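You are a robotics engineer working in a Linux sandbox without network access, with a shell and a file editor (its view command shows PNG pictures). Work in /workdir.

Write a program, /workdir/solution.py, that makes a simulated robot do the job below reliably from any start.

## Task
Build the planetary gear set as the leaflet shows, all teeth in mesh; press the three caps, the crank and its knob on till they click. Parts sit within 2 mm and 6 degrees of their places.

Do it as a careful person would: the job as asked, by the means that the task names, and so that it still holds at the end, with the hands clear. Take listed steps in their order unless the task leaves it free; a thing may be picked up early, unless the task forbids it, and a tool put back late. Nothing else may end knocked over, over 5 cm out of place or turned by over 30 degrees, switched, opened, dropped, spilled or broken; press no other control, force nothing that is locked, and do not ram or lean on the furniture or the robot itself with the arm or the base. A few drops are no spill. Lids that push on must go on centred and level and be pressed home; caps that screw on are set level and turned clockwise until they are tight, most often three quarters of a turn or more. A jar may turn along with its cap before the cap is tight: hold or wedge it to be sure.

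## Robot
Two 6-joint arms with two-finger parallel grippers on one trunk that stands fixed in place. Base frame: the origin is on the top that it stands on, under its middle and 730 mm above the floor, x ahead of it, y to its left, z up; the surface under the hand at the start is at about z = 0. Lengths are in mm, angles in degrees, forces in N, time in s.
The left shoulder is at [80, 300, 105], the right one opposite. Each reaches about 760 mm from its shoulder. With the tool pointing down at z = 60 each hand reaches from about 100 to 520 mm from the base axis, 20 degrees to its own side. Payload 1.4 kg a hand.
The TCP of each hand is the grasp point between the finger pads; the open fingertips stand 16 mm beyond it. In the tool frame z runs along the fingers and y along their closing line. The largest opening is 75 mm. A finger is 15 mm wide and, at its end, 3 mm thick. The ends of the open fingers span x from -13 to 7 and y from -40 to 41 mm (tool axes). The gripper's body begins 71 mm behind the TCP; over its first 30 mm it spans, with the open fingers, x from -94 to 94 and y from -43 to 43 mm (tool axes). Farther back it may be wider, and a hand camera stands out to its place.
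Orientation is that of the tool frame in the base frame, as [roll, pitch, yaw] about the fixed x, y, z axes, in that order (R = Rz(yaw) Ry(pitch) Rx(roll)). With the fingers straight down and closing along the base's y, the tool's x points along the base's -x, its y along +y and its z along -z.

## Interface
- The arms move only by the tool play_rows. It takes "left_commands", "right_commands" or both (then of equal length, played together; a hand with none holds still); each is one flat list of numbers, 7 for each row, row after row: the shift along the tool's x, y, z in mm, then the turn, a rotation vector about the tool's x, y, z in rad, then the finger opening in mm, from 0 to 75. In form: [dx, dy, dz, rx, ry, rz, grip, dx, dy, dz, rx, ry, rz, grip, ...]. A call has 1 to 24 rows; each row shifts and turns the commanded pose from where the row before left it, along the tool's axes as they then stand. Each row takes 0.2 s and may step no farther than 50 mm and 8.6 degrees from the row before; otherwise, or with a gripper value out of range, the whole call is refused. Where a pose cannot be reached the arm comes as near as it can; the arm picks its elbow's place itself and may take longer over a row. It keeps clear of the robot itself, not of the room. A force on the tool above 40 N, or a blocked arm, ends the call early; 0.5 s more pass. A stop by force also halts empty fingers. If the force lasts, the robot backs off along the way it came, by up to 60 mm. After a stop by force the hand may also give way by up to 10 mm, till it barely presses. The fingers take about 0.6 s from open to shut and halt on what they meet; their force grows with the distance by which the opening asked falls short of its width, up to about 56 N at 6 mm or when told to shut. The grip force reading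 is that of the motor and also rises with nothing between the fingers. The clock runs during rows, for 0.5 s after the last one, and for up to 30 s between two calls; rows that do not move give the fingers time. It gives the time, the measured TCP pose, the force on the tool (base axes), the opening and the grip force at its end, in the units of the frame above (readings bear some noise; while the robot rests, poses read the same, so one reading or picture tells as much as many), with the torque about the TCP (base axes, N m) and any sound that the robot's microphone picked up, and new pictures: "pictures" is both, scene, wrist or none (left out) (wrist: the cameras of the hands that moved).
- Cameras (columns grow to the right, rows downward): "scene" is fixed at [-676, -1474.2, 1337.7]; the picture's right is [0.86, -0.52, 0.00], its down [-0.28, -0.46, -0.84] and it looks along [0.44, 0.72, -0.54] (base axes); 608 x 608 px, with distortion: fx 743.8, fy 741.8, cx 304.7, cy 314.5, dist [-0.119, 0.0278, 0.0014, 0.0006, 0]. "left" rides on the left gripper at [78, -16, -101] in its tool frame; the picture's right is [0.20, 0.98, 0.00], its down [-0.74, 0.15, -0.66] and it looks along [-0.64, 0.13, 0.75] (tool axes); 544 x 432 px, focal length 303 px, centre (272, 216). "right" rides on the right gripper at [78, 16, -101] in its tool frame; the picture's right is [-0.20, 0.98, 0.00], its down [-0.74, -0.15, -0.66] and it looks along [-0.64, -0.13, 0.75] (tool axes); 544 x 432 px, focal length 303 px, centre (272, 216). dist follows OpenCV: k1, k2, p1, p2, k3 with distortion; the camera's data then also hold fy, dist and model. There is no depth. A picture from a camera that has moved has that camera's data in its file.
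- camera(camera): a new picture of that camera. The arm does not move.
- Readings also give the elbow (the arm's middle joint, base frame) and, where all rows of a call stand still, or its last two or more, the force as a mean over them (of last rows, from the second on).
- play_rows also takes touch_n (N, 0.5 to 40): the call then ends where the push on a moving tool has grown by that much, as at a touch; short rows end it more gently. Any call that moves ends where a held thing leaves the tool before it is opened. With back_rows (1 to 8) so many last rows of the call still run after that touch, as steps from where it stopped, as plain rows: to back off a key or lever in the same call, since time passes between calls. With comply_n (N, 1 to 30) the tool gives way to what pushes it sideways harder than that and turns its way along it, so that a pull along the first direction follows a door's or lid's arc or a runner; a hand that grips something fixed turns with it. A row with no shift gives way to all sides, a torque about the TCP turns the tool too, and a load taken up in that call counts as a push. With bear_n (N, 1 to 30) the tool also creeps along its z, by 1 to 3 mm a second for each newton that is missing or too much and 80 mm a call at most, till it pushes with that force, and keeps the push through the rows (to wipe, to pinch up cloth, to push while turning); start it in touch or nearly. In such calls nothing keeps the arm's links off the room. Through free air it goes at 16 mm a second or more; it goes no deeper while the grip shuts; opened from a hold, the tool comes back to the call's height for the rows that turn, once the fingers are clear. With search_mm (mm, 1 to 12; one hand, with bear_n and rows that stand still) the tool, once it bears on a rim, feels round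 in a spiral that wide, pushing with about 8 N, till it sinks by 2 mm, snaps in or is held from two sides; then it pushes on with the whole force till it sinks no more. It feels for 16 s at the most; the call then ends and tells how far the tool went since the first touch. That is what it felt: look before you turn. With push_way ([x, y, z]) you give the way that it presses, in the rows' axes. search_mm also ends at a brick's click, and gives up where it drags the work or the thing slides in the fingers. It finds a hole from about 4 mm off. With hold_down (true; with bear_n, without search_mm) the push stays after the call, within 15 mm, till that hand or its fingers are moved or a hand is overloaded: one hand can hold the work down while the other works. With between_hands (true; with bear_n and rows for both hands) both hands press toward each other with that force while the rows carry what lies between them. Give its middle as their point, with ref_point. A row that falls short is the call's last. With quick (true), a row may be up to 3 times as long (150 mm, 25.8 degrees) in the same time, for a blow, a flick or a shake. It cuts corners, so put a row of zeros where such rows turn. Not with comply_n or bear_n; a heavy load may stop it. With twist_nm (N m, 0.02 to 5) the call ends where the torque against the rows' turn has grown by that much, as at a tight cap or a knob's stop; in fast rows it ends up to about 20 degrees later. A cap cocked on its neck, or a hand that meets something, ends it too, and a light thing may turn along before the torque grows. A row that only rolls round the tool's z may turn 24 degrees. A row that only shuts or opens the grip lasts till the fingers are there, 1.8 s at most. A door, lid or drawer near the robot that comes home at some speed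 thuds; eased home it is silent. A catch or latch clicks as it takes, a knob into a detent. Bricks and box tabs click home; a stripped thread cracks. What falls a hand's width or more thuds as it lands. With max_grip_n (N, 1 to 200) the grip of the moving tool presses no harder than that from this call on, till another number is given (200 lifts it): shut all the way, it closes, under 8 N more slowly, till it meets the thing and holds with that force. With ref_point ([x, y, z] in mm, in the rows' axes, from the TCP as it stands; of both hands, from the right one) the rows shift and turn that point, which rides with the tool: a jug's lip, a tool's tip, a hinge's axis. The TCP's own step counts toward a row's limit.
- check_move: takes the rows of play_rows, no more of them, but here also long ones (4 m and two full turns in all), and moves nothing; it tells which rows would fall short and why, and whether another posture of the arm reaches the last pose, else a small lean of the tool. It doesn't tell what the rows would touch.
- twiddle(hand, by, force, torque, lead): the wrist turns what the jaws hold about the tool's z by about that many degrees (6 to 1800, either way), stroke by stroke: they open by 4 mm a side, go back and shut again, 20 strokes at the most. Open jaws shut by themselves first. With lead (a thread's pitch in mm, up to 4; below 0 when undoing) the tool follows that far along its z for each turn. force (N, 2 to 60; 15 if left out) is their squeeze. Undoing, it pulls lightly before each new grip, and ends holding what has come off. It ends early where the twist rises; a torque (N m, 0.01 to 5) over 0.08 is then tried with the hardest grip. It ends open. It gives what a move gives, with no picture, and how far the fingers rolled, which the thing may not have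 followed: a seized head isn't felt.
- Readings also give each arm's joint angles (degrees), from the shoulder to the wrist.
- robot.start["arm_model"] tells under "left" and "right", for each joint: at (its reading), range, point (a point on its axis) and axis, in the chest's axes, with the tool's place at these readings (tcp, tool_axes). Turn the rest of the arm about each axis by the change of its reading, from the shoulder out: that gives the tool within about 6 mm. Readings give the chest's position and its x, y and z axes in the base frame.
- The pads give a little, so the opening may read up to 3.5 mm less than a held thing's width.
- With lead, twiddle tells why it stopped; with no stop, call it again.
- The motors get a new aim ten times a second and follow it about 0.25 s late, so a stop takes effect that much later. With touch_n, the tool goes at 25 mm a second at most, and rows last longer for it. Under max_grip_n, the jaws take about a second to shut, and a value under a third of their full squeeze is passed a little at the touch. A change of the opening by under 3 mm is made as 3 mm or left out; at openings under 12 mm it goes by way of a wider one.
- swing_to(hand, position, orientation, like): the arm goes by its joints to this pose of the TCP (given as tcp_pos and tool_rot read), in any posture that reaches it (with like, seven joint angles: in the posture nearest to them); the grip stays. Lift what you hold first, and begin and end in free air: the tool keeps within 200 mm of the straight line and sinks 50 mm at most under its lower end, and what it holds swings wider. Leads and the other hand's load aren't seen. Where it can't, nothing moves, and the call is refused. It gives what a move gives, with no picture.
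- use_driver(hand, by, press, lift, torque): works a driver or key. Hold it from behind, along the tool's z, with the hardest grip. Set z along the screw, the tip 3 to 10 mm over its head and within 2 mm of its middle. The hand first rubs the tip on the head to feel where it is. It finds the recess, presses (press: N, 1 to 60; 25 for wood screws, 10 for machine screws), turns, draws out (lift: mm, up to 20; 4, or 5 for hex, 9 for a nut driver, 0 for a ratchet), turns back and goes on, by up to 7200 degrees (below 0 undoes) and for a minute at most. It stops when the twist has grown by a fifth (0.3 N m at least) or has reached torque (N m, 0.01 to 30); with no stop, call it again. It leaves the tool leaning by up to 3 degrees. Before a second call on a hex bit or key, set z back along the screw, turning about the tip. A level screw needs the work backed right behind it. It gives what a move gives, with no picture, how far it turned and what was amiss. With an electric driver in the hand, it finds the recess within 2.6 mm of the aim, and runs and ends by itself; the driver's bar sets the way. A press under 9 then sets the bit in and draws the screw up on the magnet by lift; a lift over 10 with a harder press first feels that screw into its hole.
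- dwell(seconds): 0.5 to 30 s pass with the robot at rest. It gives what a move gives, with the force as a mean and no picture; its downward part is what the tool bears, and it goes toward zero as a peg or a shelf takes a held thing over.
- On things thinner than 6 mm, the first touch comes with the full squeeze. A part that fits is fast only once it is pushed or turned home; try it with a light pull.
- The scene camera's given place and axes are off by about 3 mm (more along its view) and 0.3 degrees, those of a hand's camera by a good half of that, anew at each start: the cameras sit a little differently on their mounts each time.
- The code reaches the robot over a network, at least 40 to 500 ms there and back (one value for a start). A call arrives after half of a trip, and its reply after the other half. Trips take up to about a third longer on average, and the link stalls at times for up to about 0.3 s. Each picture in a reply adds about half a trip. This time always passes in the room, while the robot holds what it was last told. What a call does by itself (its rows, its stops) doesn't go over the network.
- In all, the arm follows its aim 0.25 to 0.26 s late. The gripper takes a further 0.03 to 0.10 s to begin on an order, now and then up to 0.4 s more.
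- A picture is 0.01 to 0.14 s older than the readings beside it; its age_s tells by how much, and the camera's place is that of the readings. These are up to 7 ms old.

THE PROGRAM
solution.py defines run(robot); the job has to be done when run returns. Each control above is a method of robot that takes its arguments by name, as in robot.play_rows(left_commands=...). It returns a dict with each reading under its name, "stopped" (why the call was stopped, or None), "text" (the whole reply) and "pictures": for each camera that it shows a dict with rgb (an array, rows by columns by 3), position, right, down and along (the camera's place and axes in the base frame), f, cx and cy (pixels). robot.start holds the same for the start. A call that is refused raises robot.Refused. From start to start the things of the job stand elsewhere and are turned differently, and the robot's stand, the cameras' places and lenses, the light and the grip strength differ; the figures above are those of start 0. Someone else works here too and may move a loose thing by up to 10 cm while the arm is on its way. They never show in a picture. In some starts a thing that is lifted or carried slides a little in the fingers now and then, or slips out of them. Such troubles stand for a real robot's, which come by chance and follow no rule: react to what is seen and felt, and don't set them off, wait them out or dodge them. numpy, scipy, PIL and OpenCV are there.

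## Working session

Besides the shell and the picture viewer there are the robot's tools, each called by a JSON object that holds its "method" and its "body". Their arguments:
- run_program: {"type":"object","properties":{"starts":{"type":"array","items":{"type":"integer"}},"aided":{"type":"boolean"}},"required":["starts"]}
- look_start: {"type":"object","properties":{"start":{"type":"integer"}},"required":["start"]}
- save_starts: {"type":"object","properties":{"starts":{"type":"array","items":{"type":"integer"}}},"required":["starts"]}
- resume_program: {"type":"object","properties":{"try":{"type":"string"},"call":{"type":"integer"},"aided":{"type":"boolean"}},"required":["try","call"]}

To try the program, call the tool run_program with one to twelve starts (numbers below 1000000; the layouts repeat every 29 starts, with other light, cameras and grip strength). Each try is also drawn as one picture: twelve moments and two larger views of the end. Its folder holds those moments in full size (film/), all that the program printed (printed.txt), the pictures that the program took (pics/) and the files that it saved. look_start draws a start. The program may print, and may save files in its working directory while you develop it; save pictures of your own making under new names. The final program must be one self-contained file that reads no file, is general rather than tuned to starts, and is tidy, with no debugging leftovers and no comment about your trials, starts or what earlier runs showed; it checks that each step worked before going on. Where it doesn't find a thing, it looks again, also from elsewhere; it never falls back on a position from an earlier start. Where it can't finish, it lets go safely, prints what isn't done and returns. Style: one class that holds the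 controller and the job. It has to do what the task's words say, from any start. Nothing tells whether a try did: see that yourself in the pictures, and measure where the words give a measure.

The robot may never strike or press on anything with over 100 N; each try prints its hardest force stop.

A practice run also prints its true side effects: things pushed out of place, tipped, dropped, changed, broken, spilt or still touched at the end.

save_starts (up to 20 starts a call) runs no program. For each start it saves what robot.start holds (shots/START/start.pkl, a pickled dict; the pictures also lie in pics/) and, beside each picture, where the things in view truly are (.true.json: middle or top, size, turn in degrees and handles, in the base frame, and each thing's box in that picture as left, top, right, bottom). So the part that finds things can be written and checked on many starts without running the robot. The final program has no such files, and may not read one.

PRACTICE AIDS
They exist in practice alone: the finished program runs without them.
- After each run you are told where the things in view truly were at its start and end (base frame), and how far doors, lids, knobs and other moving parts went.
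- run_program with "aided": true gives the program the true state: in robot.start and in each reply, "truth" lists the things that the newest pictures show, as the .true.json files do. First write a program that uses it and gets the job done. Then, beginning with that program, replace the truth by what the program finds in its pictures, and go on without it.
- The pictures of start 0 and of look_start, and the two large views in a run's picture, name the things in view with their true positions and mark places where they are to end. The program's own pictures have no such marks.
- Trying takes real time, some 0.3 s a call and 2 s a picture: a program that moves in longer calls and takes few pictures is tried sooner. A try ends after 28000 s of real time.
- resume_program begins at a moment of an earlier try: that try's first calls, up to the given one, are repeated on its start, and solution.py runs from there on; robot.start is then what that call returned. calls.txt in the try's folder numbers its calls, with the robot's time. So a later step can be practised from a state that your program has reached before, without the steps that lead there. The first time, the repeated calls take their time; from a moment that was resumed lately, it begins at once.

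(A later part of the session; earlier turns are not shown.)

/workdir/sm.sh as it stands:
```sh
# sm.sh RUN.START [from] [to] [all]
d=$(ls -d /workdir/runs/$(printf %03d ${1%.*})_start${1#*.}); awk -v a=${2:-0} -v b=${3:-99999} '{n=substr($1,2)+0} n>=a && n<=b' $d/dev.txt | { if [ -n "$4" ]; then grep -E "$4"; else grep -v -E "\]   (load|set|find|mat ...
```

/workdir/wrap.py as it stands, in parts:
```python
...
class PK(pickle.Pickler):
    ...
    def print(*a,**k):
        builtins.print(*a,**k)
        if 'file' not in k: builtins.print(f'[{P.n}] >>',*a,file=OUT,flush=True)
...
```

{"method": "run_program", "body": {"starts": [71,72,73,74,75,76,77,78]}}

```text
start 71: the program ran to its end; ended at 891 s after 639 calls; force stops 0; side effects: none; picture: runs/033_start71/film.png
truly, at the start (base frame, mm): gear base middle [399.0, 256.0, 18.0], turned 174.0 degrees; ring gear middle [422.0, 420.0, 6.0], turned -107.0 degrees; planet gear middle [377.0, 23.0, 6.0], turned -128.0 degrees; planet gear middle [225.0, -5.0, 6.0], turned -155.0 degrees; planet gear middle [248.0, 156.0, 6.0], turned 118.0 degrees; sun gear middle [283.0, 94.0, 21.0], turned 114.0 degrees; planet carrier middle [269.0, 524.0, 4.0], turned 31.0 degrees; pin cap middle [202.0, 191.0, 6.0], turned -89.0 degrees; pin cap middle [201.0, 454.0, 6.0], turned 154.0 degrees; crank arm middle [150.0, 267.0, 9.0], turned -77.0 degrees; crank knob middle [497.0, 143.0, 7.0], turned 27.0 degrees; vise pedestal middle [420.0, -320.0, 16.0], turned -90.0 degrees; jaw shaft middle [305.0, -330.0, 24.0], turned 90.0 degrees; brass sleeve middle [400.0, -175.0, 18.0], turned -82.0 degrees; knurled nut middle [320.0, -200.0, 7.0], turned 90.0 degrees; square stem middle [485.0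, -130.0, 60.0], turned -90.0 degrees
truly, at the end (base frame, mm): gear base middle [399.0, 256.0, 18.0], turned 174.0 degrees; ring gear middle [399.0, 257.0, 15.0], turned -135.0 degrees; planet gear middle [396.0, 227.0, 15.0], turned 71.0 degrees; planet gear middle [426.0, 269.0, 15.0], turned 164.0 degrees; planet gear middle [374.0, 274.0, 15.0], turned 41.0 degrees; sun gear middle [399.0, 256.0, 30.0], turned 113.0 degrees; planet carrier middle [393.0, 261.0, 25.0], turned 53.0 degrees; pin cap middle [426.0, 268.0, 36.0], turned 170.0 degrees; pin cap middle [396.0, 226.0, 36.0], turned 144.0 degrees; pin cap middle [375.0, 274.0, 36.0], turned -169.0 degrees; crank arm middle [406.0, 239.0, 52.0], turned -67.0 degrees; crank knob middle [413.0, 221.0, 63.0], turned -87.0 degrees; jaw shaft middle [305.0, -330.0, 24.0], turned 90.0 degrees; bobbin rest middle [322.0, -518.0, 23.0], turned -93.0 degrees; vise pedestal middle [420.0, -320.0, 16.0], turned -90.0 degrees; sight screen middle [447.0, -539.0, 33.0], turned -86.0 degrees
The gear set is built.

start 72: the program ran to its end; ended at 1067 s after 637 calls; force stops 0; side effects: none; picture: runs/033_start72/film.png
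truly, at the start (base frame, mm): gear base middle [347.0, 12.0, 18.0], turned -101.0 degrees; ring gear middle [400.0, 164.0, 6.0], turned 86.0 degrees; planet gear middle [109.0, -50.0, 6.0], turned 68.0 degrees; planet gear middle [370.0, -227.0, 6.0], turned -54.0 degrees; planet gear middle [399.0, -134.0, 6.0], turned 51.0 degrees; sun gear middle [221.0, -55.0, 21.0], turned -10.0 degrees; planet carrier middle [262.0, 239.0, 4.0], turned 56.0 degrees; pin cap middle [224.0, 112.0, 6.0], turned -164.0 degrees; pin cap middle [181.0, 260.0, 6.0], turned -31.0 degrees; pin cap middle [352.0, 283.0, 6.0], turned 22.0 degrees; crank arm middle [214.0, -139.0, 9.0], turned 109.0 degrees; crank knob middle [291.0, -151.0, 7.0], turned 71.0 degrees; square stem middle [435.0, -330.0, 60.0], turned -90.0 degrees; vise head middle [340.0, -305.0, 23.0], turned -98.0 degrees; brass sleeve middle [350.0, -375.0, 18.0], turned -82.0 degrees; rotary crank middle [267.0, -319.0, 12.0], turned -80.0 degrees
truly, at the end (base frame, mm): gear base middle [347.0, 11.0, 18.0], turned -102.0 degrees; ring gear middle [347.0, 11.0, 15.0], turned -60.0 degrees; planet gear middle [328.0, -12.0, 15.0], turned -115.0 degrees; planet gear middle [338.0, 39.0, 15.0], turned -23.0 degrees; planet gear middle [377.0, 5.0, 15.0], turned -22.0 degrees; sun gear middle [347.0, 11.0, 30.0], turned -132.0 degrees; planet carrier middle [354.0, 9.0, 25.0], turned -102.0 degrees; pin cap middle [328.0, -11.0, 36.0], turned 110.0 degrees; pin cap middle [377.0, 5.0, 36.0], turned 160.0 degrees; pin cap middle [338.0, 39.0, 36.0], turned -69.0 degrees; crank arm middle [334.0, 23.0, 52.0], turned 138.0 degrees; crank knob middle [319.0, 36.0, 63.0], turned -162.0 degrees; knurled nut middle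 [270.0, -400.0, 7.0], turned 90.0 degrees; jaw shaft middle [255.0, -530.0, 24.0], turned 90.0 degrees; brass sleeve middle [350.0, -375.0, 18.0], turned -82.0 degrees; rotary crank middle [267.0, -319.0, 12.0], turned -80.0 degrees
The gear set is built.

start 73: the program ran to its end; ended at 1168 s after 693 calls; force stops 0; side effects: none; picture: runs/033_start73/film.png
truly, at the start (base frame, mm): gear base middle [455.0, 123.0, 18.0], turned -90.0 degrees; ring gear middle [446.0, 420.0, 6.0], turned 143.0 degrees; planet gear middle [271.0, -43.0, 6.0], turned -53.0 degrees; planet gear middle [353.0, -136.0, 6.0], turned -128.0 degrees; planet gear middle [297.0, 99.0, 6.0], turned -170.0 degrees; sun gear middle [589.0, -125.0, 21.0], turned 178.0 degrees; planet carrier middle [303.0, 313.0, 4.0], turned 124.0 degrees; pin cap middle [210.0, -49.0, 6.0], turned -49.0 degrees; pin cap middle [421.0, 316.0, 6.0], turned 71.0 degrees; pin cap middle [245.0, 157.0, 6.0], turned 126.0 degrees; crank arm middle [303.0, 156.0, 9.0], turned -167.0 degrees; crank knob middle [345.0, 70.0, 7.0], turned 111.0 degrees; brass sleeve middle [400.0, -275.0, 18.0], turned -82.0 degrees; vise head middle [390.0, -205.0, 23.0], turned -98.0 degrees; knurled nut middle [320.0, -300.0, 7.0], turned 90.0 degrees; rotary crank middle [317.0, -219.0, 12.0], turned -80.0 degrees
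truly, at the end (base frame, mm): gear base middle [455.0, 125.0, 18.0], turned -90.0 degrees; ring gear middle [454.0, 125.0, 15.0], turned -88.0 degrees; planet gear middle [440.0, 99.0, 15.0], turned 138.0 degrees; planet gear middle [485.0, 125.0, 15.0], turned -70.0 degrees; planet gear middle [439.0, 151.0, 15.0], turned 78.0 degrees; sun gear middle [454.0, 124.0, 30.0], turned 29.0 degrees; planet carrier middle [462.0, 125.0, 25.0], turned -91.0 degrees; pin cap middle [485.0, 125.0, 36.0], turned 24.0 degrees; pin cap middle [439.0, 99.0, 36.0], turned 130.0 degrees; pin cap middle [440.0, 151.0, 36.0], turned 176.0 degrees; crank arm middle [470.0, 133.0, 52.0], turned 29.0 degrees; crank knob middle [488.0, 143.0, 63.0], turned -102.0 degrees; jaw shaft middle [305.0, -430.0, 24.0], turned 90.0 degrees; vise pedestal middle [420.0, -420.0, 16.0], turned -90.0 degrees; bobbin rest middle [322.0, -618.0, 23.0], turned -93.0 degrees; sight screen middle [447.0, -639.0, 33.0], turned -86.0 degrees
The gear set is built.

start 74: the program ran to its end; ended at 935 s after 663 calls; force stops 0; side effects: none; picture: runs/033_start74/film.png
truly, at the start (base frame, mm): gear base middle [385.0, 112.0, 18.0], turned -93.0 degrees; ring gear middle [449.0, 331.0, 6.0], turned -94.0 degrees; planet gear middle [393.0, -130.0, 6.0], turned -174.0 degrees; planet gear middle [172.0, 48.0, 6.0], turned 80.0 degrees; planet gear middle [189.0, 202.0, 6.0], turned -161.0 degrees; sun gear middle [401.0, -11.0, 21.0], turned -47.0 degrees; planet carrier middle [319.0, 321.0, 4.0], turned 128.0 degrees; pin cap middle [303.0, 401.0, 6.0], turned -71.0 degrees; pin cap middle [271.0, 7.0, 6.0], turned -178.0 degrees; pin cap middle [236.0, 118.0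, 6.0], turned 140.0 degrees; crank arm middle [344.0, -7.0, 9.0], turned 105.0 degrees; crank knob middle [358.0, 237.0, 7.0], turned 54.0 degrees; brass sleeve middle [400.0, -275.0, 18.0], turned -82.0 degrees; vise head middle [390.0, -205.0, 23.0], turned -98.0 degrees; rotary crank middle [317.0, -219.0, 12.0], turned -80.0 degrees; vise pedestal middle [420.0, -420.0, 16.0], turned -90.0 degrees
truly, at the end (base frame, mm): gear base middle [384.0, 113.0, 18.0], turned -94.0 degrees; ring gear middle [384.0, 113.0, 15.0], turned 28.0 degrees; planet gear middle [371.0, 140.0, 15.0], turned 14.0 degrees; planet gear middle [368.0, 88.0, 15.0], turned 13.0 degrees; planet gear middle [414.0, 111.0, 15.0], turned 136.0 degrees; sun gear middle [384.0, 113.0, 30.0], turned 116.0 degrees; planet carrier middle [381.0, 120.0, 25.0], turned 26.0 degrees; pin cap middle [368.0, 88.0, 36.0], turned -31.0 degrees; pin cap middle [371.0, 140.0, 36.0], turned 175.0 degrees; pin cap middle [414.0, 111.0, 36.0], turned -140.0 degrees; crank arm middle [401.0, 121.0, 52.0], turned 26.0 degrees; crank knob middle [418.0, 129.0, 63.0], turned 114.0 degrees; jaw shaft middle [305.0, -430.0, 24.0], turned 90.0 degrees; knurled nut middle [320.0, -300.0, 7.0], turned 90.0 degrees; vise pedestal middle [420.0, -420.0, 16.0], turned -90.0 degrees; bobbin rest middle [322.0, -618.0, 23.0], turned -93.0 degrees
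The gear set is built.

start 75: the program ran to its end; ended at 1585 s after 963 calls; force stops 0; side effects: none; picture: runs/033_start75/film.png
truly, at the start (base frame, mm): gear base middle [446.0, 44.0, 18.0], turned -81.0 degrees; ring gear middle [445.0, 251.0, 6.0], turned 91.0 degrees; planet gear middle [572.0, -220.0, 6.0], turned 44.0 degrees; sun gear middle [256.0, -20.0, 21.0], turned 137.0 degrees; planet carrier middle [265.0, 211.0, 4.0], turned 34.0 degrees; pin cap middle [327.0, 31.0, 6.0], turned 118.0 degrees; pin cap middle [377.0, -253.0, 6.0], turned -38.0 degrees; pin cap middle [156.0, 197.0, 6.0], turned 138.0 degrees; crank arm middle [434.0, -220.0, 9.0], turned -85.0 degrees; crank knob middle [205.0, -13.0, 7.0], turned -41.0 degrees; vise head middle [390.0, -305.0, 23.0], turned -98.0 degrees; square stem middle [485.0, -330.0, 60.0], turned -90.0 degrees; brass sleeve middle [400.0, -375.0, 18.0], turned -82.0 degrees; rotary crank middle [317.0, -319.0, 12.0], turned -80.0 degrees; knurled nut middle [320.0, -400.0, 7.0], turned 90.0 degrees; vise pedestal middle [420.0, -520.0, 16.0], turned -90.0 degrees
truly, at the end (base frame, mm): gear base middle [445.0, 50.0, 18.0], turned -79.0 degrees; ring gear middle [445.0, 50.0, 15.0], turned -177.0 degrees; planet gear middle [475.0, 56.0, 15.0], turned 31.0 degrees; planet gear middle [425.0, 72.0, 15.0], turned -2.0 degrees; planet gear middle [436.0, 21.0, 15.0], turned 89.0 degrees; sun gear middle [445.0, 50.0, 30.0], turned -169.0 degrees; planet carrier middle [443.0, 43.0, 25.0], turned 162.0 degrees; pin cap middle [435.0, 21.0, 36.0], turned -23.0 degrees; pin cap middle [474.0, 56.0, 36.0], turned 155.0 degrees; pin cap middle [425.0, 72.0, 36.0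], turned 81.0 degrees; crank arm middle [448.0, 32.0, 52.0], turned -79.0 degrees; crank knob middle [452.0, 12.0, 63.0], turned -138.0 degrees; knurled nut middle [320.0, -400.0, 7.0], turned 90.0 degrees; jaw shaft middle [305.0, -530.0, 24.0], turned 90.0 degrees; rotary crank middle [317.0, -319.0, 12.0], turned -80.0 degrees; brass sleeve middle [400.0, -375.0, 18.0], turned -82.0 degrees
Setback: the ring gear slipped out of the fingers.
Setback: the planet carrier cannot be fitted as it is held.
Setback: something is in the way of the left hand.
Setback: the crank knob did not go on.
The gear set is built.

start 76: the program ran to its end; ended at 956 s after 680 calls; force stops 0; side effects: none; picture: runs/033_start76/film.png
truly, at the start (base frame, mm): gear base middle [378.0, -29.0, 18.0], turned -2.0 degrees; ring gear middle [473.0, 120.0, 6.0], turned -176.0 degrees; planet gear middle [335.0, -152.0, 6.0], turned 84.0 degrees; planet gear middle [396.0, -249.0, 6.0], turned -6.0 degrees; planet gear middle [185.0, -75.0, 6.0], turned 67.0 degrees; sun gear middle [394.0, -170.0, 21.0], turned 29.0 degrees; planet carrier middle [355.0, 148.0, 4.0], turned -177.0 degrees; pin cap middle [514.0, -130.0, 6.0], turned 134.0 degrees; pin cap middle [233.0, 222.0, 6.0], turned 72.0 degrees; pin cap middle [246.0, 9.0, 6.0], turned -119.0 degrees; crank arm middle [595.0, -300.0, 9.0], turned -141.0 degrees; crank knob middle [345.0, -263.0, 7.0], turned -99.0 degrees; vise head middle [390.0, -355.0, 23.0], turned -98.0 degrees; square stem middle [485.0, -380.0, 60.0], turned -90.0 degrees; rotary crank middle [317.0, -369.0, 12.0], turned -80.0 degrees; brass sleeve middle [400.0, -425.0, 18.0], turned -82.0 degrees
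truly, at the end (base frame, mm): gear base middle [379.0, -29.0, 18.0], turned -2.0 degrees; ring gear middle [378.0, -29.0, 15.0], turned -170.0 degrees; planet gear middle [404.0, -45.0, 15.0], turned -14.0 degrees; planet gear middle [379.0, 1.0, 15.0], turned 19.0 degrees; planet gear middle [352.0, -43.0, 15.0], turned -133.0 degrees; sun gear middle [379.0, -29.0, 30.0], turned 86.0 degrees; planet carrier middle [379.0, -22.0, 25.0], turned -1.0 degrees; pin cap middle [352.0, -43.0, 36.0], turned 137.0 degrees; pin cap middle [380.0, 1.0, 36.0], turned -86.0 degrees; crank arm middle [397.0, -30.0, 52.0], turned -4.0 degrees; crank knob middle [417.0, -32.0, 63.0], turned -48.0 degrees; knurled nut middle [320.0, -450.0, 7.0], turned 90.0 degrees; rotary crank middle [317.0, -369.0, 12.0], turned -80.0 degrees; jaw shaft middle [305.0, -580.0, 24.0], turned 90.0 degrees; brass sleeve middle [400.0, -425.0, 18.0], turned -82.0 degrees; vise head middle [390.0, -355.0, 23.0], turned -98.0 degrees
The gear set is built.

start 77: the program ran to its end; ended at 1172 s after 709 calls; force stops 0; side effects: none; picture: runs/033_start77/film.png
truly, at the start (base frame, mm): gear base middle [434.0, 130.0, 18.0], turned 17.0 degrees; ring gear middle [468.0, 335.0, 6.0], turned -87.0 degrees; planet gear middle [504.0, -71.0, 6.0], turned -104.0 degrees; planet gear middle [395.0, -127.0, 6.0], turned 129.0 degrees; planet gear middle [280.0, 1.0, 6.0], turned -109.0 degrees; sun gear middle [213.0, -80.0, 21.0], turned -152.0 degrees; planet carrier middle [185.0, 109.0, 4.0], turned 64.0 degrees; pin cap middle [357.0, 398.0, 6.0], turned 139.0 degrees; pin cap middle [342.0, 446.0, 6.0], turned 142.0 degrees; pin cap middle [267.0, 85.0,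 6.0], turned -139.0 degrees; crank arm middle [348.0, 285.0, 9.0], turned -101.0 degrees; crank knob middle [295.0, 161.0, 7.0], turned -160.0 degrees; brass sleeve middle [400.0, -275.0, 18.0], turned -82.0 degrees; vise head middle [390.0, -205.0, 23.0], turned -98.0 degrees; knurled nut middle [320.0, -300.0, 7.0], turned 90.0 degrees; vise pedestal middle [420.0, -420.0, 16.0], turned -90.0 degrees
truly, at the end (base frame, mm): gear base middle [434.0, 131.0, 18.0], turned 17.0 degrees; ring gear middle [434.0, 131.0, 15.0], turned -122.0 degrees; planet gear middle [425.0, 160.0, 15.0], turned 124.0 degrees; planet gear middle [464.0, 124.0, 15.0], turned 156.0 degrees; planet gear middle [414.0, 108.0, 15.0], turned 63.0 degrees; sun gear middle [434.0, 130.0, 30.0], turned -72.0 degrees; planet carrier middle [441.0, 129.0, 25.0], turned -104.0 degrees; pin cap middle [464.0, 124.0, 36.0], turned 2.0 degrees; pin cap middle [425.0, 159.0, 36.0], turned 76.0 degrees; pin cap middle [414.0, 109.0, 36.0], turned 129.0 degrees; crank arm middle [451.0, 136.0, 52.0], turned 17.0 degrees; crank knob middle [470.0, 142.0, 63.0], turned -112.0 degrees; jaw shaft middle [305.0, -430.0, 24.0], turned 90.0 degrees; knurled nut middle [320.0, -300.0, 7.0], turned 90.0 degrees; vise pedestal middle [420.0, -420.0, 16.0], turned -90.0 degrees; bobbin rest middle [322.0, -618.0, 23.0], turned -93.0 degrees
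The gear set is built.

start 78: the program ran to its end; ended at 986 s after 637 calls; force stops 0; side effects: none; picture: runs/033_start78/film.png
truly, at the start (base frame, mm): gear base middle [211.0, -10.0, 18.0], turned 104.0 degrees; ring gear middle [480.0, 431.0, 6.0], turned -168.0 degrees; planet gear middle [384.0, 8.0, 6.0], turned 21.0 degrees; planet gear middle [459.0, -55.0, 6.0], turned 45.0 degrees; planet gear middle [330.0, 163.0, 6.0], turned 168.0 degrees; sun gear middle [395.0, 83.0, 21.0], turned 78.0 degrees; planet carrier middle [292.0, 432.0, 4.0], turned 164.0 degrees; pin cap middle [485.0, 92.0, 6.0], turned 100.0 degrees; pin cap middle [294.0, -125.0, 6.0], turned 1.0 degrees; pin cap middle [402.0, 189.0, 6.0], turned 179.0 degrees; crank arm middle [204.0, 234.0, 9.0], turned 105.0 degrees; crank knob middle [445.0, 128.0, 7.0], turned -170.0 degrees; brass sleeve middle [400.0, -275.0, 18.0], turned -82.0 degrees; vise head middle [390.0, -205.0, 23.0], turned -98.0 degrees; knurled nut middle [320.0, -300.0, 7.0], turned 90.0 degrees; vise pedestal middle [420.0, -420.0, 16.0], turned -90.0 degrees
truly, at the end (base frame, mm): gear base middle [211.0, -8.0, 18.0], turned 104.0 degrees; ring gear middle [211.0, -8.0, 15.0], turned -35.0 degrees; planet gear middle [232.0, -29.0, 15.0], turned -89.0 degrees; planet gear middle [219.0, 22.0, 15.0], turned 63.0 degrees; planet gear middle [182.0, -15.0, 15.0], turned -58.0 degrees; sun gear middle [211.0, -8.0, 30.0], turned -77.0 degrees; planet carrier middle [213.0, -1.0, 25.0], turned -17.0 degrees; pin cap middle [232.0, -29.0, 36.0], turned -136.0 degrees; pin cap middle [182.0, -15.0, 36.0], turned 45.0 degrees; pin cap middle [220.0, 21.0, 36.0], turned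 27.0 degrees; crank arm middle [207.0, 10.0, 52.0], turned 103.0 degrees; crank knob middle [203.0, 29.0, 63.0], turned 80.0 degrees; jaw shaft middle [305.0, -430.0, 24.0], turned 90.0 degrees; knurled nut middle [320.0, -300.0, 7.0], turned 90.0 degrees; vise pedestal middle [420.0, -420.0, 16.0], turned -90.0 degrees; bobbin rest middle [322.0, -618.0, 23.0], turned -93.0 degrees
The gear set is built.
```

```bash
cd /workdir; cat mem.txt | head -3; sh sm.sh 33.75 | grep -B4 -A3 "Setback" | cut -c1-150; sh sm.sh 33.75 54 80 "load|find"; python - <<'E'
import pickle,glob
for d in sorted(glob.glob('runs/03[1-3]_*')+glob.glob('runs/029*')):
    L=pickle.load(open(d+'/log.pkl','rb')); t=open(d+'/dev.txt').read()
    for i,e in enumerate(L):
        for h in ('left','right'):
            if i>54 and e.get(h+'_grip_force',0)>20 and 8<e[h+'_opening']<15: break
        else: continue
        break
    import re
    m=re.search(r'load \[(.*?)\]',t)
    print(d[5:],e[h+'_opening'],e[h+'_grip_force'],' '.join(m.group(1).split()),'SLIP'*('slipped' in t))
E
```

```text
bash: line 254: setsid: command not found
[54 93] SURVEY 1 sightings 70
[54 93] PLAN ring (430.1,257.7 h1.3) left (480,262,18 yaw96 pitch-0) 
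[78 146]       [] 24 z 65.4 F [1.1, -0.6, 1.2] o 0.0 STOP
[78] >> Setback: the ring slipped out of the fingers.
[132 242] SURVEY 2 sightings 149
[132 242] PLAN ring (411.9,239.5 h7.3) left (461,249,18 yaw102 pitch-0) 
[171 333]   lined (0.0,0.0,8.0 h140.0) (391,74,33 yaw-117 pitch0) [ 0.06 -0.18  6.84 -0.1   0.06 -0.18]
--
[398 674]   lined (0.0,0.0,8.0 h66.2) (433,50,62 yaw76 pitch-0) [-0.66  0.32 22.2   0.27  0.04 -0.19]
[403 681]   lowered 0.4 [ 0.08 -0.3   0.38 -0.1  -0.16 -0.16]
[408 687] SEAT sun -0.2 False
[408 687] PLAN carrier (254.6,210.2 h4.3) left (277,212,17 yaw4 pitch5) 
[443] >> Setback: the carrier cannot be fitted as it is held.
[443 755] PLAN carrier (279.6,-120.7 h34.0) left (305,-103,17 yaw-146 pitch5) 
[483 815]   lined (0.0,0.0,20.5 h120.0) (415,75,62 yaw-50 pitch7) [-0.08 -0.02 24.36 -0.1  -0.01 -0.04]
[485 818]   lowered 22.0 [ 1.97 -0.01 22.02 -0.39 -0.6   0.11]
--
[727 1215]       [] 14 z 59.2 F [-0.8, -0.5, 24.8] o 18.7  heard: snap
[729 1218]   press 28 F [-1.2, -0.15, 24.97] peak [ -2.7   3.  -11. ] after [-0.8 -0.4 -2.3  0.8  0.2 -0.1] SNAP
[733 1222] SEAT crank 0.8 True
[733 1222] PLAN crank knob (201.0,-17.3,7.5 h140.6 t90.0) left (185,-4,16 yaw-39 pitch30) 
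[760] >> Setback: something is in the way of the left hand.
[792 1320]   lined (-10.4,-36.0,51.0 h28.8) (423,10,82 yaw-137 pitch-59) [ 0.33 -0.58 11.61 -0.07  0.1   0.17]
[794 1323]   lowered 7.4 [ 1.83  0.2   7.38  0.29 -0.49 -0.3 ]
[805 1336]   lowered 7.7 [ 0.76  0.11  7.71  0.13 -0.52 -0.18]
--
[839 1381]   lowered 8.0 [ 0.5  -1.36  8.02 -0.56 -0.34 -0.02]
[847 1391]   lowered 7.7 [ 0.13 -0.39  7.7  -0.07 -0.19  0.09]
[853 1399]   lowered 8.1 [ 0.41 -0.52  8.08  0.06 -0.46 -0.09]
[858 1406]   lowered 8.3 [ 0.47 -1.19  8.34 -0.7  -0.34  0.02]
[860] >> Setback: the crank knob did not go on.
[884 1441]   lined (-13.1,-35.3,51.0 h9.1) (419,13,82 yaw-159 pitch-58) [-0.48  0.   10.68  0.27  0.15  0.06]
[887 1445]   lowered 0.1 [ 0.6  -0.2   0.08 -0.25 -0.17  0.04]
[891 1452]   press 20 F [0.76, -2.3, 18.71] peak [ -4.5  -3.8 -12.9] after [-2.  -2.4 -0.7  0.4  0.2 -0. ] 
[57 117]   find (428.4,256.9 h1.4) moved 2.0 
[64 125]   find (428.4,257.3 h1.5) moved 0.4 
[68 130]   find (428.4,257.6 h1.5) moved 0.4 
[77 141]   load [-0.34 -0.02 -0.12  0.23  0.02  0.75] 0.93/361  
029_start22 12.2 57.1 -0.53 0.11 -0.85 0.71 -0.32 5.16 
029_start23 12.0 52.9 -0.06 0.08 0.01 0.38 -0.01 0.56 
029_start24 12.0 58.9 -0.66 0.2 -0.52 -0.34 0.25 -4.41 
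029_start25 12.1 52.1 -0.52 -0. -0.79 0.52 0.21 4.69 
029_start26 12.0 49.7 -0.26 -0.06 -0.19 0.84 0.84 3.2 
029_start27 11.8 55.9 -0.66 0. -0.1 0.35 0.18 2.3 
029_start28 11.6 56.9 -0.58 0.41 -0.16 -0.22 0.04 -2.26 
031_start53 12.2 59.2 0.28 0.18 -0.35 -0.26 0.13 -5.36 
031_start58 12.2 55.4 -0.75 0.07 -0.55 0.45 0.08 4.38 
031_start59 11.8 54.8 0.01 0.24 -0.22 0.02 0.19 -2.07 
031_start60 12.2 52.2 0.07 0.12 -1.03 0.75 0.31 4.37 
031_start61 12.2 56.0 -1. 0.22 -0.15 -0.23 1.01 -2.24 SLIP
031_start65 11.8 57.8 -0.69 0.35 -0.16 -0.15 0.13 -2.2 
032_start62 12.0 59.9 -0.25 0.24 -0.41 -0.11 0.41 -0.67 
032_start64 12.2 55.5 -0.28 0.02 -0.13 0.72 0.42 3.53 
032_start66 12.3 54.7 -0.69 0.05 -0.18 0.3 0.17 3.03 
032_start67 12.3 57.4 -0.42 0.06 -0.39 0.32 -0.04 4.04 
032_start68 12.5 57.9 -0.54 0.11 -0.22 -0.04 0.21 -4.44 
032_start69 12.5 55.2 0.26 0.18 -0.02 0.38 -0.2 4.23 
032_start70 11.7 54.3 -0.58 -0.05 -0.18 0.36 0.03 2.05 
033_start71 11.8 50.8 0.22 0.29 -0.23 0.02 0.23 -0.77 
033_start72 11.8 51.7 -0.49 0.38 -0.04 -0.34 0.14 -3.07 
033_start73 12.0 51.8 -0.1 0.06 -0.11 0.15 -0.18 0.19 
033_start74 12.0 50.1 -0.06 0.1 -0.05 0.12 0.08 0.53 
033_start75 11.7 58.0 -0.34 -0.02 -0.12 0.23 0.02 0.75 SLIP
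033_start76 12.1 58.2 0.07 0.13 -0.17 -0.14 0.23 -4.43 
033_start77 12.1 49.7 -0.04 0.13 -0.97 -0.53 0.27 -3.94 
033_start78 12.2 57.9 -2.06 0.36 -0.09 -0.07 0.88 1.87 
```

```bash
cd /workdir && ls && wc src/*.py && cat mk.sh
```

```text
__pycache__
c0.py
c1.py
c2.py
c3.py
c_vis_old.py
cal.pkl
cal1.txt
clean.py
col.py
cov.py
cov2.py
dbg.py
dev.py
e1.py
e2.py
e3.py
e4.py
e5.py
e6.py
e7.py
ed.py
ex.py
f1.py
f2.py
f3.py
f4.py
f5.py
gfit.py
grid.py
j1.py
k0.py
k1.py
k10.py
k11.py
k12.py
k13.py
k14.py
k2.py
k3.py
k4.py
k5.py
k6.py
k7.py
k8.py
k9.py
lag.py
lag2.py
lastlook.py
lay.py
lg.py
lib0.py
lib1.py
mem.txt
mk.sh
mont.py
off.py
p1.py
p2.py
p3.py
p4.py
p5.py
pic.py
pics
q1.py
q2.py
q3.py
q4.py
q5.py
q6.py
q7.py
rect.py
rs.sh
runs
sh.py
shots
sm.sh
solution.py
src
src_023
src_029
st1.py
st2.py
st3.py
st4.py
start0
stop7.py
sv.py
sv1.txt
sv2.txt
t1.py
t2.py
tab.py
tr.py
trk0.py
v
w0.txt
w1.txt
w2.txt
wrap.py
x1.py
x2.py
x_k.py
x_peck.py
x_res.py
   146    632   5186 src/a_geo.py
   168   1201   9523 src/b_parts.py
   405   2767  21714 src/c_vis.py
    83    715   4632 src/d_arm.py
   320   2087  17666 src/e_job.py
   331   2148  19027 src/f_see.py
   473   2723  24084 src/g_do.py
  1926  12273 101832 total
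cd /workdir; cat src/a_geo.py src/b_parts.py src/c_vis.py src/d_arm.py src/e_job.py src/f_see.py src/g_do.py > clean.py
if [ "$1" = final ]; then cp clean.py solution.py; else cat clean.py wrap.py $1 > solution.py; fi; python -m py_compile solution.py
```

```bash
cd /workdir && cat src/a_geo.py src/b_parts.py
```

```text
"""Builds the planetary gear set of the leaflet with a two-armed robot.

The hand cameras find the parts, calibrate the arms and guide every pick and fit: the outline of a
solid model is matched to the edges in the picture. Poses are 4 x 4 matrices; mm, degrees and N.
"""
import math
from contextlib import suppress
from itertools import accumulate
from types import SimpleNamespace as Record

import cv2
import numpy as np
from scipy import ndimage
from scipy.spatial.transform import Rotation

# ---------------------------------------------------------------- poses


def turn(vector):
    """The rotation matrix of a rotation vector in degrees."""
    return cv2.Rodrigues(np.radians(np.asarray(vector, float)))[0]


def turn_vector(matrix):
    return Rotation.from_matrix(matrix[:3, :3]).as_rotvec(degrees=True)


def pose(position=(0, 0, 0), rotation=None):
    matrix = np.eye(4)
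    matrix[:3, 3] = position
    if rotation is not None:
        matrix[:3, :3] = rotation
    return matrix


def shift(x=0.0, y=0.0, z=0.0):
    return pose((x, y, z))


def spin(axis, degrees):
    """A turn about the x (0), y (1) or z (2) axis."""
    i, j = (axis + 1) % 3, (axis + 2) % 3
    cos, sin = math.cos(math.radians(degrees)), math.sin(math.radians(degrees))
    matrix = np.eye(4)
    matrix[i, i], matrix[i, j], matrix[j, i], matrix[j, j] = cos, -sin, sin, cos
    return matrix


def inverse(matrix):
    return pose(-matrix[:3, :3].T @ matrix[:3, 3], matrix[:3, :3].T)


def apply(matrix, points):
    return np.asarray(points) @ matrix[:3, :3].T + matrix[:3, 3]


def nudged(matrix, step):
    """The pose shifted by step[:3] and turned about its own origin by step[3:]."""
    return pose(matrix[:3, 3] + step[:3], turn(step[3:6]) @ matrix[:3, :3])


def offset(matrix, reference):
    """The step that nudges the reference pose into this one."""
    return np.r_[matrix[:3, 3] - reference[:3, 3], turn_vector(matrix[:3, :3] @ reference[:3, :3].T)]


def heading(matrix):
    return math.degrees(math.atan2(matrix[1, 0], matrix[0, 0]))


def tilt(matrix):
    return math.degrees(math.acos(np.clip(matrix[2, 2], -1, 1)))


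def wrap(angle, period=360.0):
    return (angle + period / 2) % period - period / 2


def ramp(value, low, high):
    return np.clip((value - low) / (high - low), 0, 1)


def unit(vectors):
    return vectors / (np.linalg.norm(vectors, axis=-1, keepdims=True) + 1e-9)


def blurred(information, noise):
    """What is left of an information matrix when noise of this covariance is added."""
    return np.linalg.solve(np.eye(len(noise)) + information @ noise, information)


# ---------------------------------------------------------------- solids


def circle(radius, count=24, x=0.0, y=0.0, start=0.0):
    angles = np.radians(start + np.arange(count) * 360 / count)
    return np.c_[x + radius * np.cos(angles), y + radius * np.sin(angles)]


def box(x0, x1, y0, y1):
    return np.array([[x0, y0], [x1, y0], [x1, y1], [x0, y1]], float)


def repeated(outline, count):
    """An outline repeated all the way round the origin."""
    return np.vstack([np.asarray(outline) @ spin(2, k * 360 / count)[:2, :2].T for k in range(count)])


def mirrored(half):
    """An outline from its half below the x axis."""
    half = np.asarray(half, float)
    return np.vstack([half, half[::-1] * [1, -1]])


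def loft(*levels):
    """A body through (outline, z) levels, from the bottom up; outlines run anticlockwise."""
    return np.array([np.c_[outline, np.full(len(outline), z)] for outline, z in levels])


def lathe(*levels, x=0.0, y=0.0):
    return loft(*[(circle(radius, 24, x, y), z) for radius, z in levels])


def solid(*bodies, spacing=1.5):
    """Faces and edge samples of a solid. A body is a loft, or a list of a loft and its holes."""
    quads, facing, lids, edges = [], [], [], []
    for body in bodies:
        walls = [body] if isinstance(body, np.ndarray) else [body[0]] + [hole[:, ::-1] for hole in body[1:]]
        lids += [[wall[end] for wall in walls] for end in (0, -1)]
        for wall in walls:
            beside = np.roll(wall, -1, axis=1)
            normals = unit(np.cross(beside[1:] - wall[:-1], wall[1:] - beside[:-1]))
            quads.append(np.stack([wall[:-1], beside[:-1], beside[1:], wall[1:]], 2).reshape(-1, 4, 3))
            facing.append(normals.reshape(-1, 3))
            up = np.broadcast_to([0, 0, 1.0], normals[:1].shape)
            stack = np.concatenate([-up, normals, up])
            edges.append(np.stack([wall, beside, stack[:-1], stack[1:]], 2).reshape(-1, 4, 3))
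            edges.append(np.stack([wall[:-1], wall[1:], normals, np.roll(normals, 1, axis=1)], 2).reshape(-1, 4, 3))
    edges = np.concatenate(edges)
    counts = np.maximum(1, np.round(np.linalg.norm(edges[:, 1] - edges[:, 0], axis=1) / spacing)).astype(int)
    share = np.concatenate([(np.arange(count) + 0.5) / count for count in counts])
    start, end, left, right = np.repeat(edges, counts, axis=0).transpose(1, 0, 2)
    return Record(quads=np.concatenate(quads), facing=np.concatenate(facing), lids=lids,
                  points=start + share[:, None] * (end - start), along=unit(end - start), left=left, right=right)


# ---------------------------------------------------------------- the parts
# A part's origin is the middle of its foot, on its main axis; gears have a tooth along x.

PINS = circle(30, 3)
PLATE, GEAR_HEIGHT, CRANK_REACH, GRID_PITCH = 8.0, 10.5, 38.0, 10.0
DOWN = np.diag([-1.0, 1, -1, 1])


def tool_at(x, y, z, yaw, pitch):
    """A tool pose: the fingers point down, or ahead by the pitch; ahead is away from the hand's camera."""
    return shift(x, y, z) @ spin(2, yaw) @ spin(1, -pitch) @ DOWN


def toothed(flank, count):
    """A gear's wall; its teeth have this flank and are thinned toward both faces."""
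    levels = ((0.65, 0), (1, 1), (1, GEAR_HEIGHT - 1), (0.65, GEAR_HEIGHT))
    return loft(*[(repeated(mirrored(np.array(flank) * [1, width]), count), z) for width, z in levels])


def prism(outline, height):
    return loft((outline, 0), (outline, height))


def square(half):
    return box(-half, half, -half, half)


def discs(places, radius, top):
    """Upright posts that fill a part: x, y, the radius of the hollow's middle, half the width, the top."""
    return [(x, y, 0, radius, top) for x, y in places]


def grips(copies, centres, yaws, pitches, depth):
    """The tool poses that hold a part, as an array of symmetric copies by variants."""
    variants = [tool_at(*centre, yaw, pitch) @ shift((15 - depth) / 3, 0, -depth)
                for centre in centres for yaw in yaws for pitch in pitches]
    return np.array([spin(2, 360 * k / copies) @ np.array(variants) for k in range(copies)])


def thumbs(opening, *spots):
    """An opening, and the tool poses that set the lowest corner of the fingertips on one of these spots."""
    return opening, np.array([[tool_at(*spot, yaw, pitch) @ shift(-4.5 * np.sign(pitch), 0, -15)
                               for yaw in range(0, 360, 15) for pitch in (-25, -15, -8, 8, 15, 25, 35)]
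                              for spot in spots])


def lying(radius, length):
    return shift(-length / 2, 0, radius) @ spin(1, 90)


def kind_of_part(name, colour, bodies, period, posts, twins=(), detail=(), rests=(np.eye(4),), holds=(), **handling):
    """What is known of a kind of part.

    period is the turn after which its outline repeats (0: round). twins are poses that have the same
    outline and differ only in the detail. rests are the ways it can lie on the table. holds are pairs
    of a width and the grips that take it; only the first kind will do for fitting the part. Of the
    handling, entry and release are the heights over its seat at which it starts to fit and at which it
    is let go; a part that clicks is pressed home.
    """
    shape = solid(*bodies, spacing=1.5 if period else 0.8)
    middle = (shape.points.min(axis=0) + shape.points.max(axis=0)) / 2 * ([0, 0, 1] if period < 360 else 1)
    if holds:
        handling.update(width=holds[0][0], grips=np.concatenate([tools for _, tools in holds], axis=1),
                        widths=np.concatenate([np.full(tools.shape[1], width) for width, tools in holds]))
    return Record(name=name, colour=colour, shape=shape, middle=middle, period=period, posts=np.array(posts, float),
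                  twins=[np.eye(4), *twins], detail=solid(*detail, spacing=0.7) if detail else None, rests=rests,
                  **handling)


def make_kinds():
    leans = range(-30, 51, 5)
    teeth = toothed([(12.5, -2.15), (15, -1.7), (17, -0.75)], 12)
    pins = [lathe((3.5, PLATE), (3.5, 33.5), (2.1, 36), x=x, y=y) for x, y in PINS]
    lugs = [loft(*[(box(inner, 61, -4, 4) @ spin(2, angle)[:2, :2].T, z) for inner, z in ((56.6, PLATE), (58.6, 13))])
            for angle in range(0, 360, 60)]
    key = loft((square(4), 33.5), (square(4), 39), (square(2.8), 41))
    spoke = mirrored([(11.3, -8), (33, -8), (36.5, -6.3), (38, -2.8)])
    spider = repeated(np.vstack([spoke, circle(13.9, 24)[3:6]]), 3)
    bores = [lathe((8.1, 0), (8.1, 7.6))] + [lathe((3.8, 0), (3.8, 7.6), x=x, y=y) for x, y in PINS]
    lever = mirrored([(0, -7), (42, -7), (45, -5.6), (46.2, -2.8)])
    return (
        kind_of_part("base", "grey", [prism(circle(70, 6), PLATE), *pins, *lugs], 60,
                     discs([(0, 0)], 68, PLATE) + discs(PINS, 3.5, 36) + discs([(0, 0)], 3.5, 28)
                     + discs(circle(58.8, 6), 4.5, 13), twins=[spin(2, 60)], detail=pins),
        kind_of_part("ring gear", "blue",
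                     [[prism(circle(56, 72), GEAR_HEIGHT), toothed([(47.6, -2.1), (43.4, -0.95)], 36)]], 10,
                     [(0, 0, 49.7, 6.3, GEAR_HEIGHT)],
                     holds=[(12.8, spin(2, 5) @ grips(36, [(49.6, 0, 7)], (90, -90), leans, 11))],
                     entry=5, release=0.3, clicks=False, thumbs=thumbs(0, (51.5, 0, GEAR_HEIGHT))),
        kind_of_part("planet gear", "yellow",
                     [[teeth, lathe((3.75, 0), (3.75, GEAR_HEIGHT))],
                      [lathe((7, 10), (7, 12)), lathe((3.75, 10), (3.75, 12))]], 30,
                     discs([(0, 0)], 17, GEAR_HEIGHT) + discs([(0, 0)], 7, 12),
                     holds=[(33.2, grips(12, [(0, 0, 7.5)], (15,), leans, 12))],
                     entry=28, release=7.5, clicks=False, thumbs=thumbs(17, (0, 0, GEAR_HEIGHT))),
        kind_of_part("sun gear", "red", [teeth, lathe((7.3, 10), (7.3, 32.8), (6.6, 33.5)), key], 30,
                     discs([(0, 0)], 17, GEAR_HEIGHT) + discs([(0, 0)], 7.3, 33.5) + discs([(0, 0)], 5.6, 41),
                     twins=[spin(2, 30), spin(2, 60)], detail=[key],
                     holds=[(14.6, grips(12, [(0, 0, 25)], (0, 15), leans, 7))],
                     entry=20, release=0.5, clicks=False, thumbs=thumbs(0, (0, 0, 41))),
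        kind_of_part("planet carrier", "white", [[prism(spider, 7.6), *bores]], 120,
                     discs([(0, 0)], 13.9, 7.6) + discs(np.vstack([PINS, PINS * 0.65]), 8, 7.6),
                     holds=[(16, grips(3, [(24, 0, 5.2), (29, 0, 5.2)], (0, 180), leans, 12))],
                     entry=21, release=0.5, clicks=False, thumbs=thumbs(20, (0, 0, 7.6))),
        kind_of_part("pin cap", "black", [lathe((6.5, 0), (7, 0.5), (7, 10.2), (5.3, 11.9))], 0,
                     discs([(0, 0)], 7, 12), holds=[(14, grips(24, [(0, 0, 7.5)], (0,), leans, 10.5))],
                     entry=6.3, release=0, clicks=True, thumbs=thumbs(0, (0, 0, 11.9))),
        kind_of_part("crank", "orange",
                     [lathe((10, 0), (10, 10.8), (9.4, 11.4)), prism(lever, 9),
                      lathe((2.9, 9), (2.9, 16.3), (1.9, 18), x=CRANK_REACH)], 360,
                     discs([(0, 0)], 10, 11.4) + discs([(x, 0) for x in (12, 21, 30, 39)], 7, 9)
                     + discs([(CRANK_REACH, 0)], 3, 18),
                     holds=[(20, grips(1, [(0, 0, 7)], (-10, 0, 10, 170, 180, 190), leans, 11)),
                            (5.8, grips(1, [(CRANK_REACH, 0, 15)], range(0, 360, 30), range(-20, 31, 10), 12))],
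                     entry=7, release=0, clicks=True, thumbs=thumbs(0, (0, 0, 11.4))),
        kind_of_part("crank knob", "green", [lathe((6.1, 0), (7.5, 1.4), (7.5, 18.6), (6.1, 20))], 0,
                     discs([(0, 0)], 7.5, 20), twins=[shift(z=20) @ spin(1, 180)], rests=(lying(7.5, 20), np.eye(4)),
                     holds=[(15, grips(24, [(0, 0, 14)], (0,), range(-145, 146, 5), 11))],
                     entry=9, release=0, clicks=True, thumbs=thumbs(0, (0, 0, 20))))


BASE, RING, PLANET, SUN, CARRIER, CAP, CRANK, KNOB = KINDS = make_kinds()
GEARING = {CRANK.name: 1, SUN.name: 1, PLANET.name: -1, RING.name: -1 / 3}
STEPS = [RING, PLANET, PLANET, PLANET, SUN, CARRIER, CAP, CAP, CAP, CRANK, KNOB]


def posts_of(kind, place):
    """The posts that fill a part at this pose; one that is not upright gets a row along its axis."""
    if tilt(place) < 10:
        posts = kind.posts.copy()
        posts[:, :2] = apply(place, posts[:, :3] * [1, 1, 0])[:, :2]
        return posts + [0, 0, 0, 0, place[2, 3]]
    radius = np.hypot(*(kind.shape.points - kind.middle)[:, :2].T).max()
    axis = apply(place, kind.middle + np.outer([-0.5, 0, 0.5], [0, 0, kind.middle[2]]))
    return np.array(discs(axis[:, :2], radius, apply(place, kind.shape.points)[:, 2].max()))


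def nearest_copy(kind, place, reference, twins=False):
    """Of the poses that look the same as this one, the one that is turned least from the reference."""
    period = kind.period * (1 if twins or not kind.period else len(kind.twins))
    options = []
    for twin in kind.twins if twins and not kind.period else [np.eye(4)]:
        between = inverse(place @ twin) @ reference
        angle = math.degrees(math.atan2(between[1, 0] - between[0, 1], between[0, 0] + between[1, 1]))
        options.append(place @ twin @ spin(2, angle - wrap(angle, period) if period else angle))
    return max(options, key=lambda option: np.trace(option[:3, :3].T @ reference[:3, :3]))


def at_rest(kind, place):
    """The nearest pose in which a part lies flat on the table."""
    axis = place[:3, 2]
    if abs(axis[2]) > 0.7:
        level = spin(2, heading(place)) @ spin(0, 180 * (axis[2] < 0))
    else:
        level = spin(2, math.degrees(math.atan2(axis[1], axis[0]))) @ spin(1, 90)
    x, y, _ = apply(place, kind.middle) - apply(level, kind.middle)
    return shift(x, y, -apply(level, kind.shape.points)[:, 2].min()) @ level


def copies(kind, place):
    """All poses in which a part does the same as in this one."""
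    return np.array([place @ spin(2, 360 * k / len(kind.grips)) for k in range(len(kind.grips))])


def middle_of(part):
    return apply(part.pose, part.kind.middle)
```

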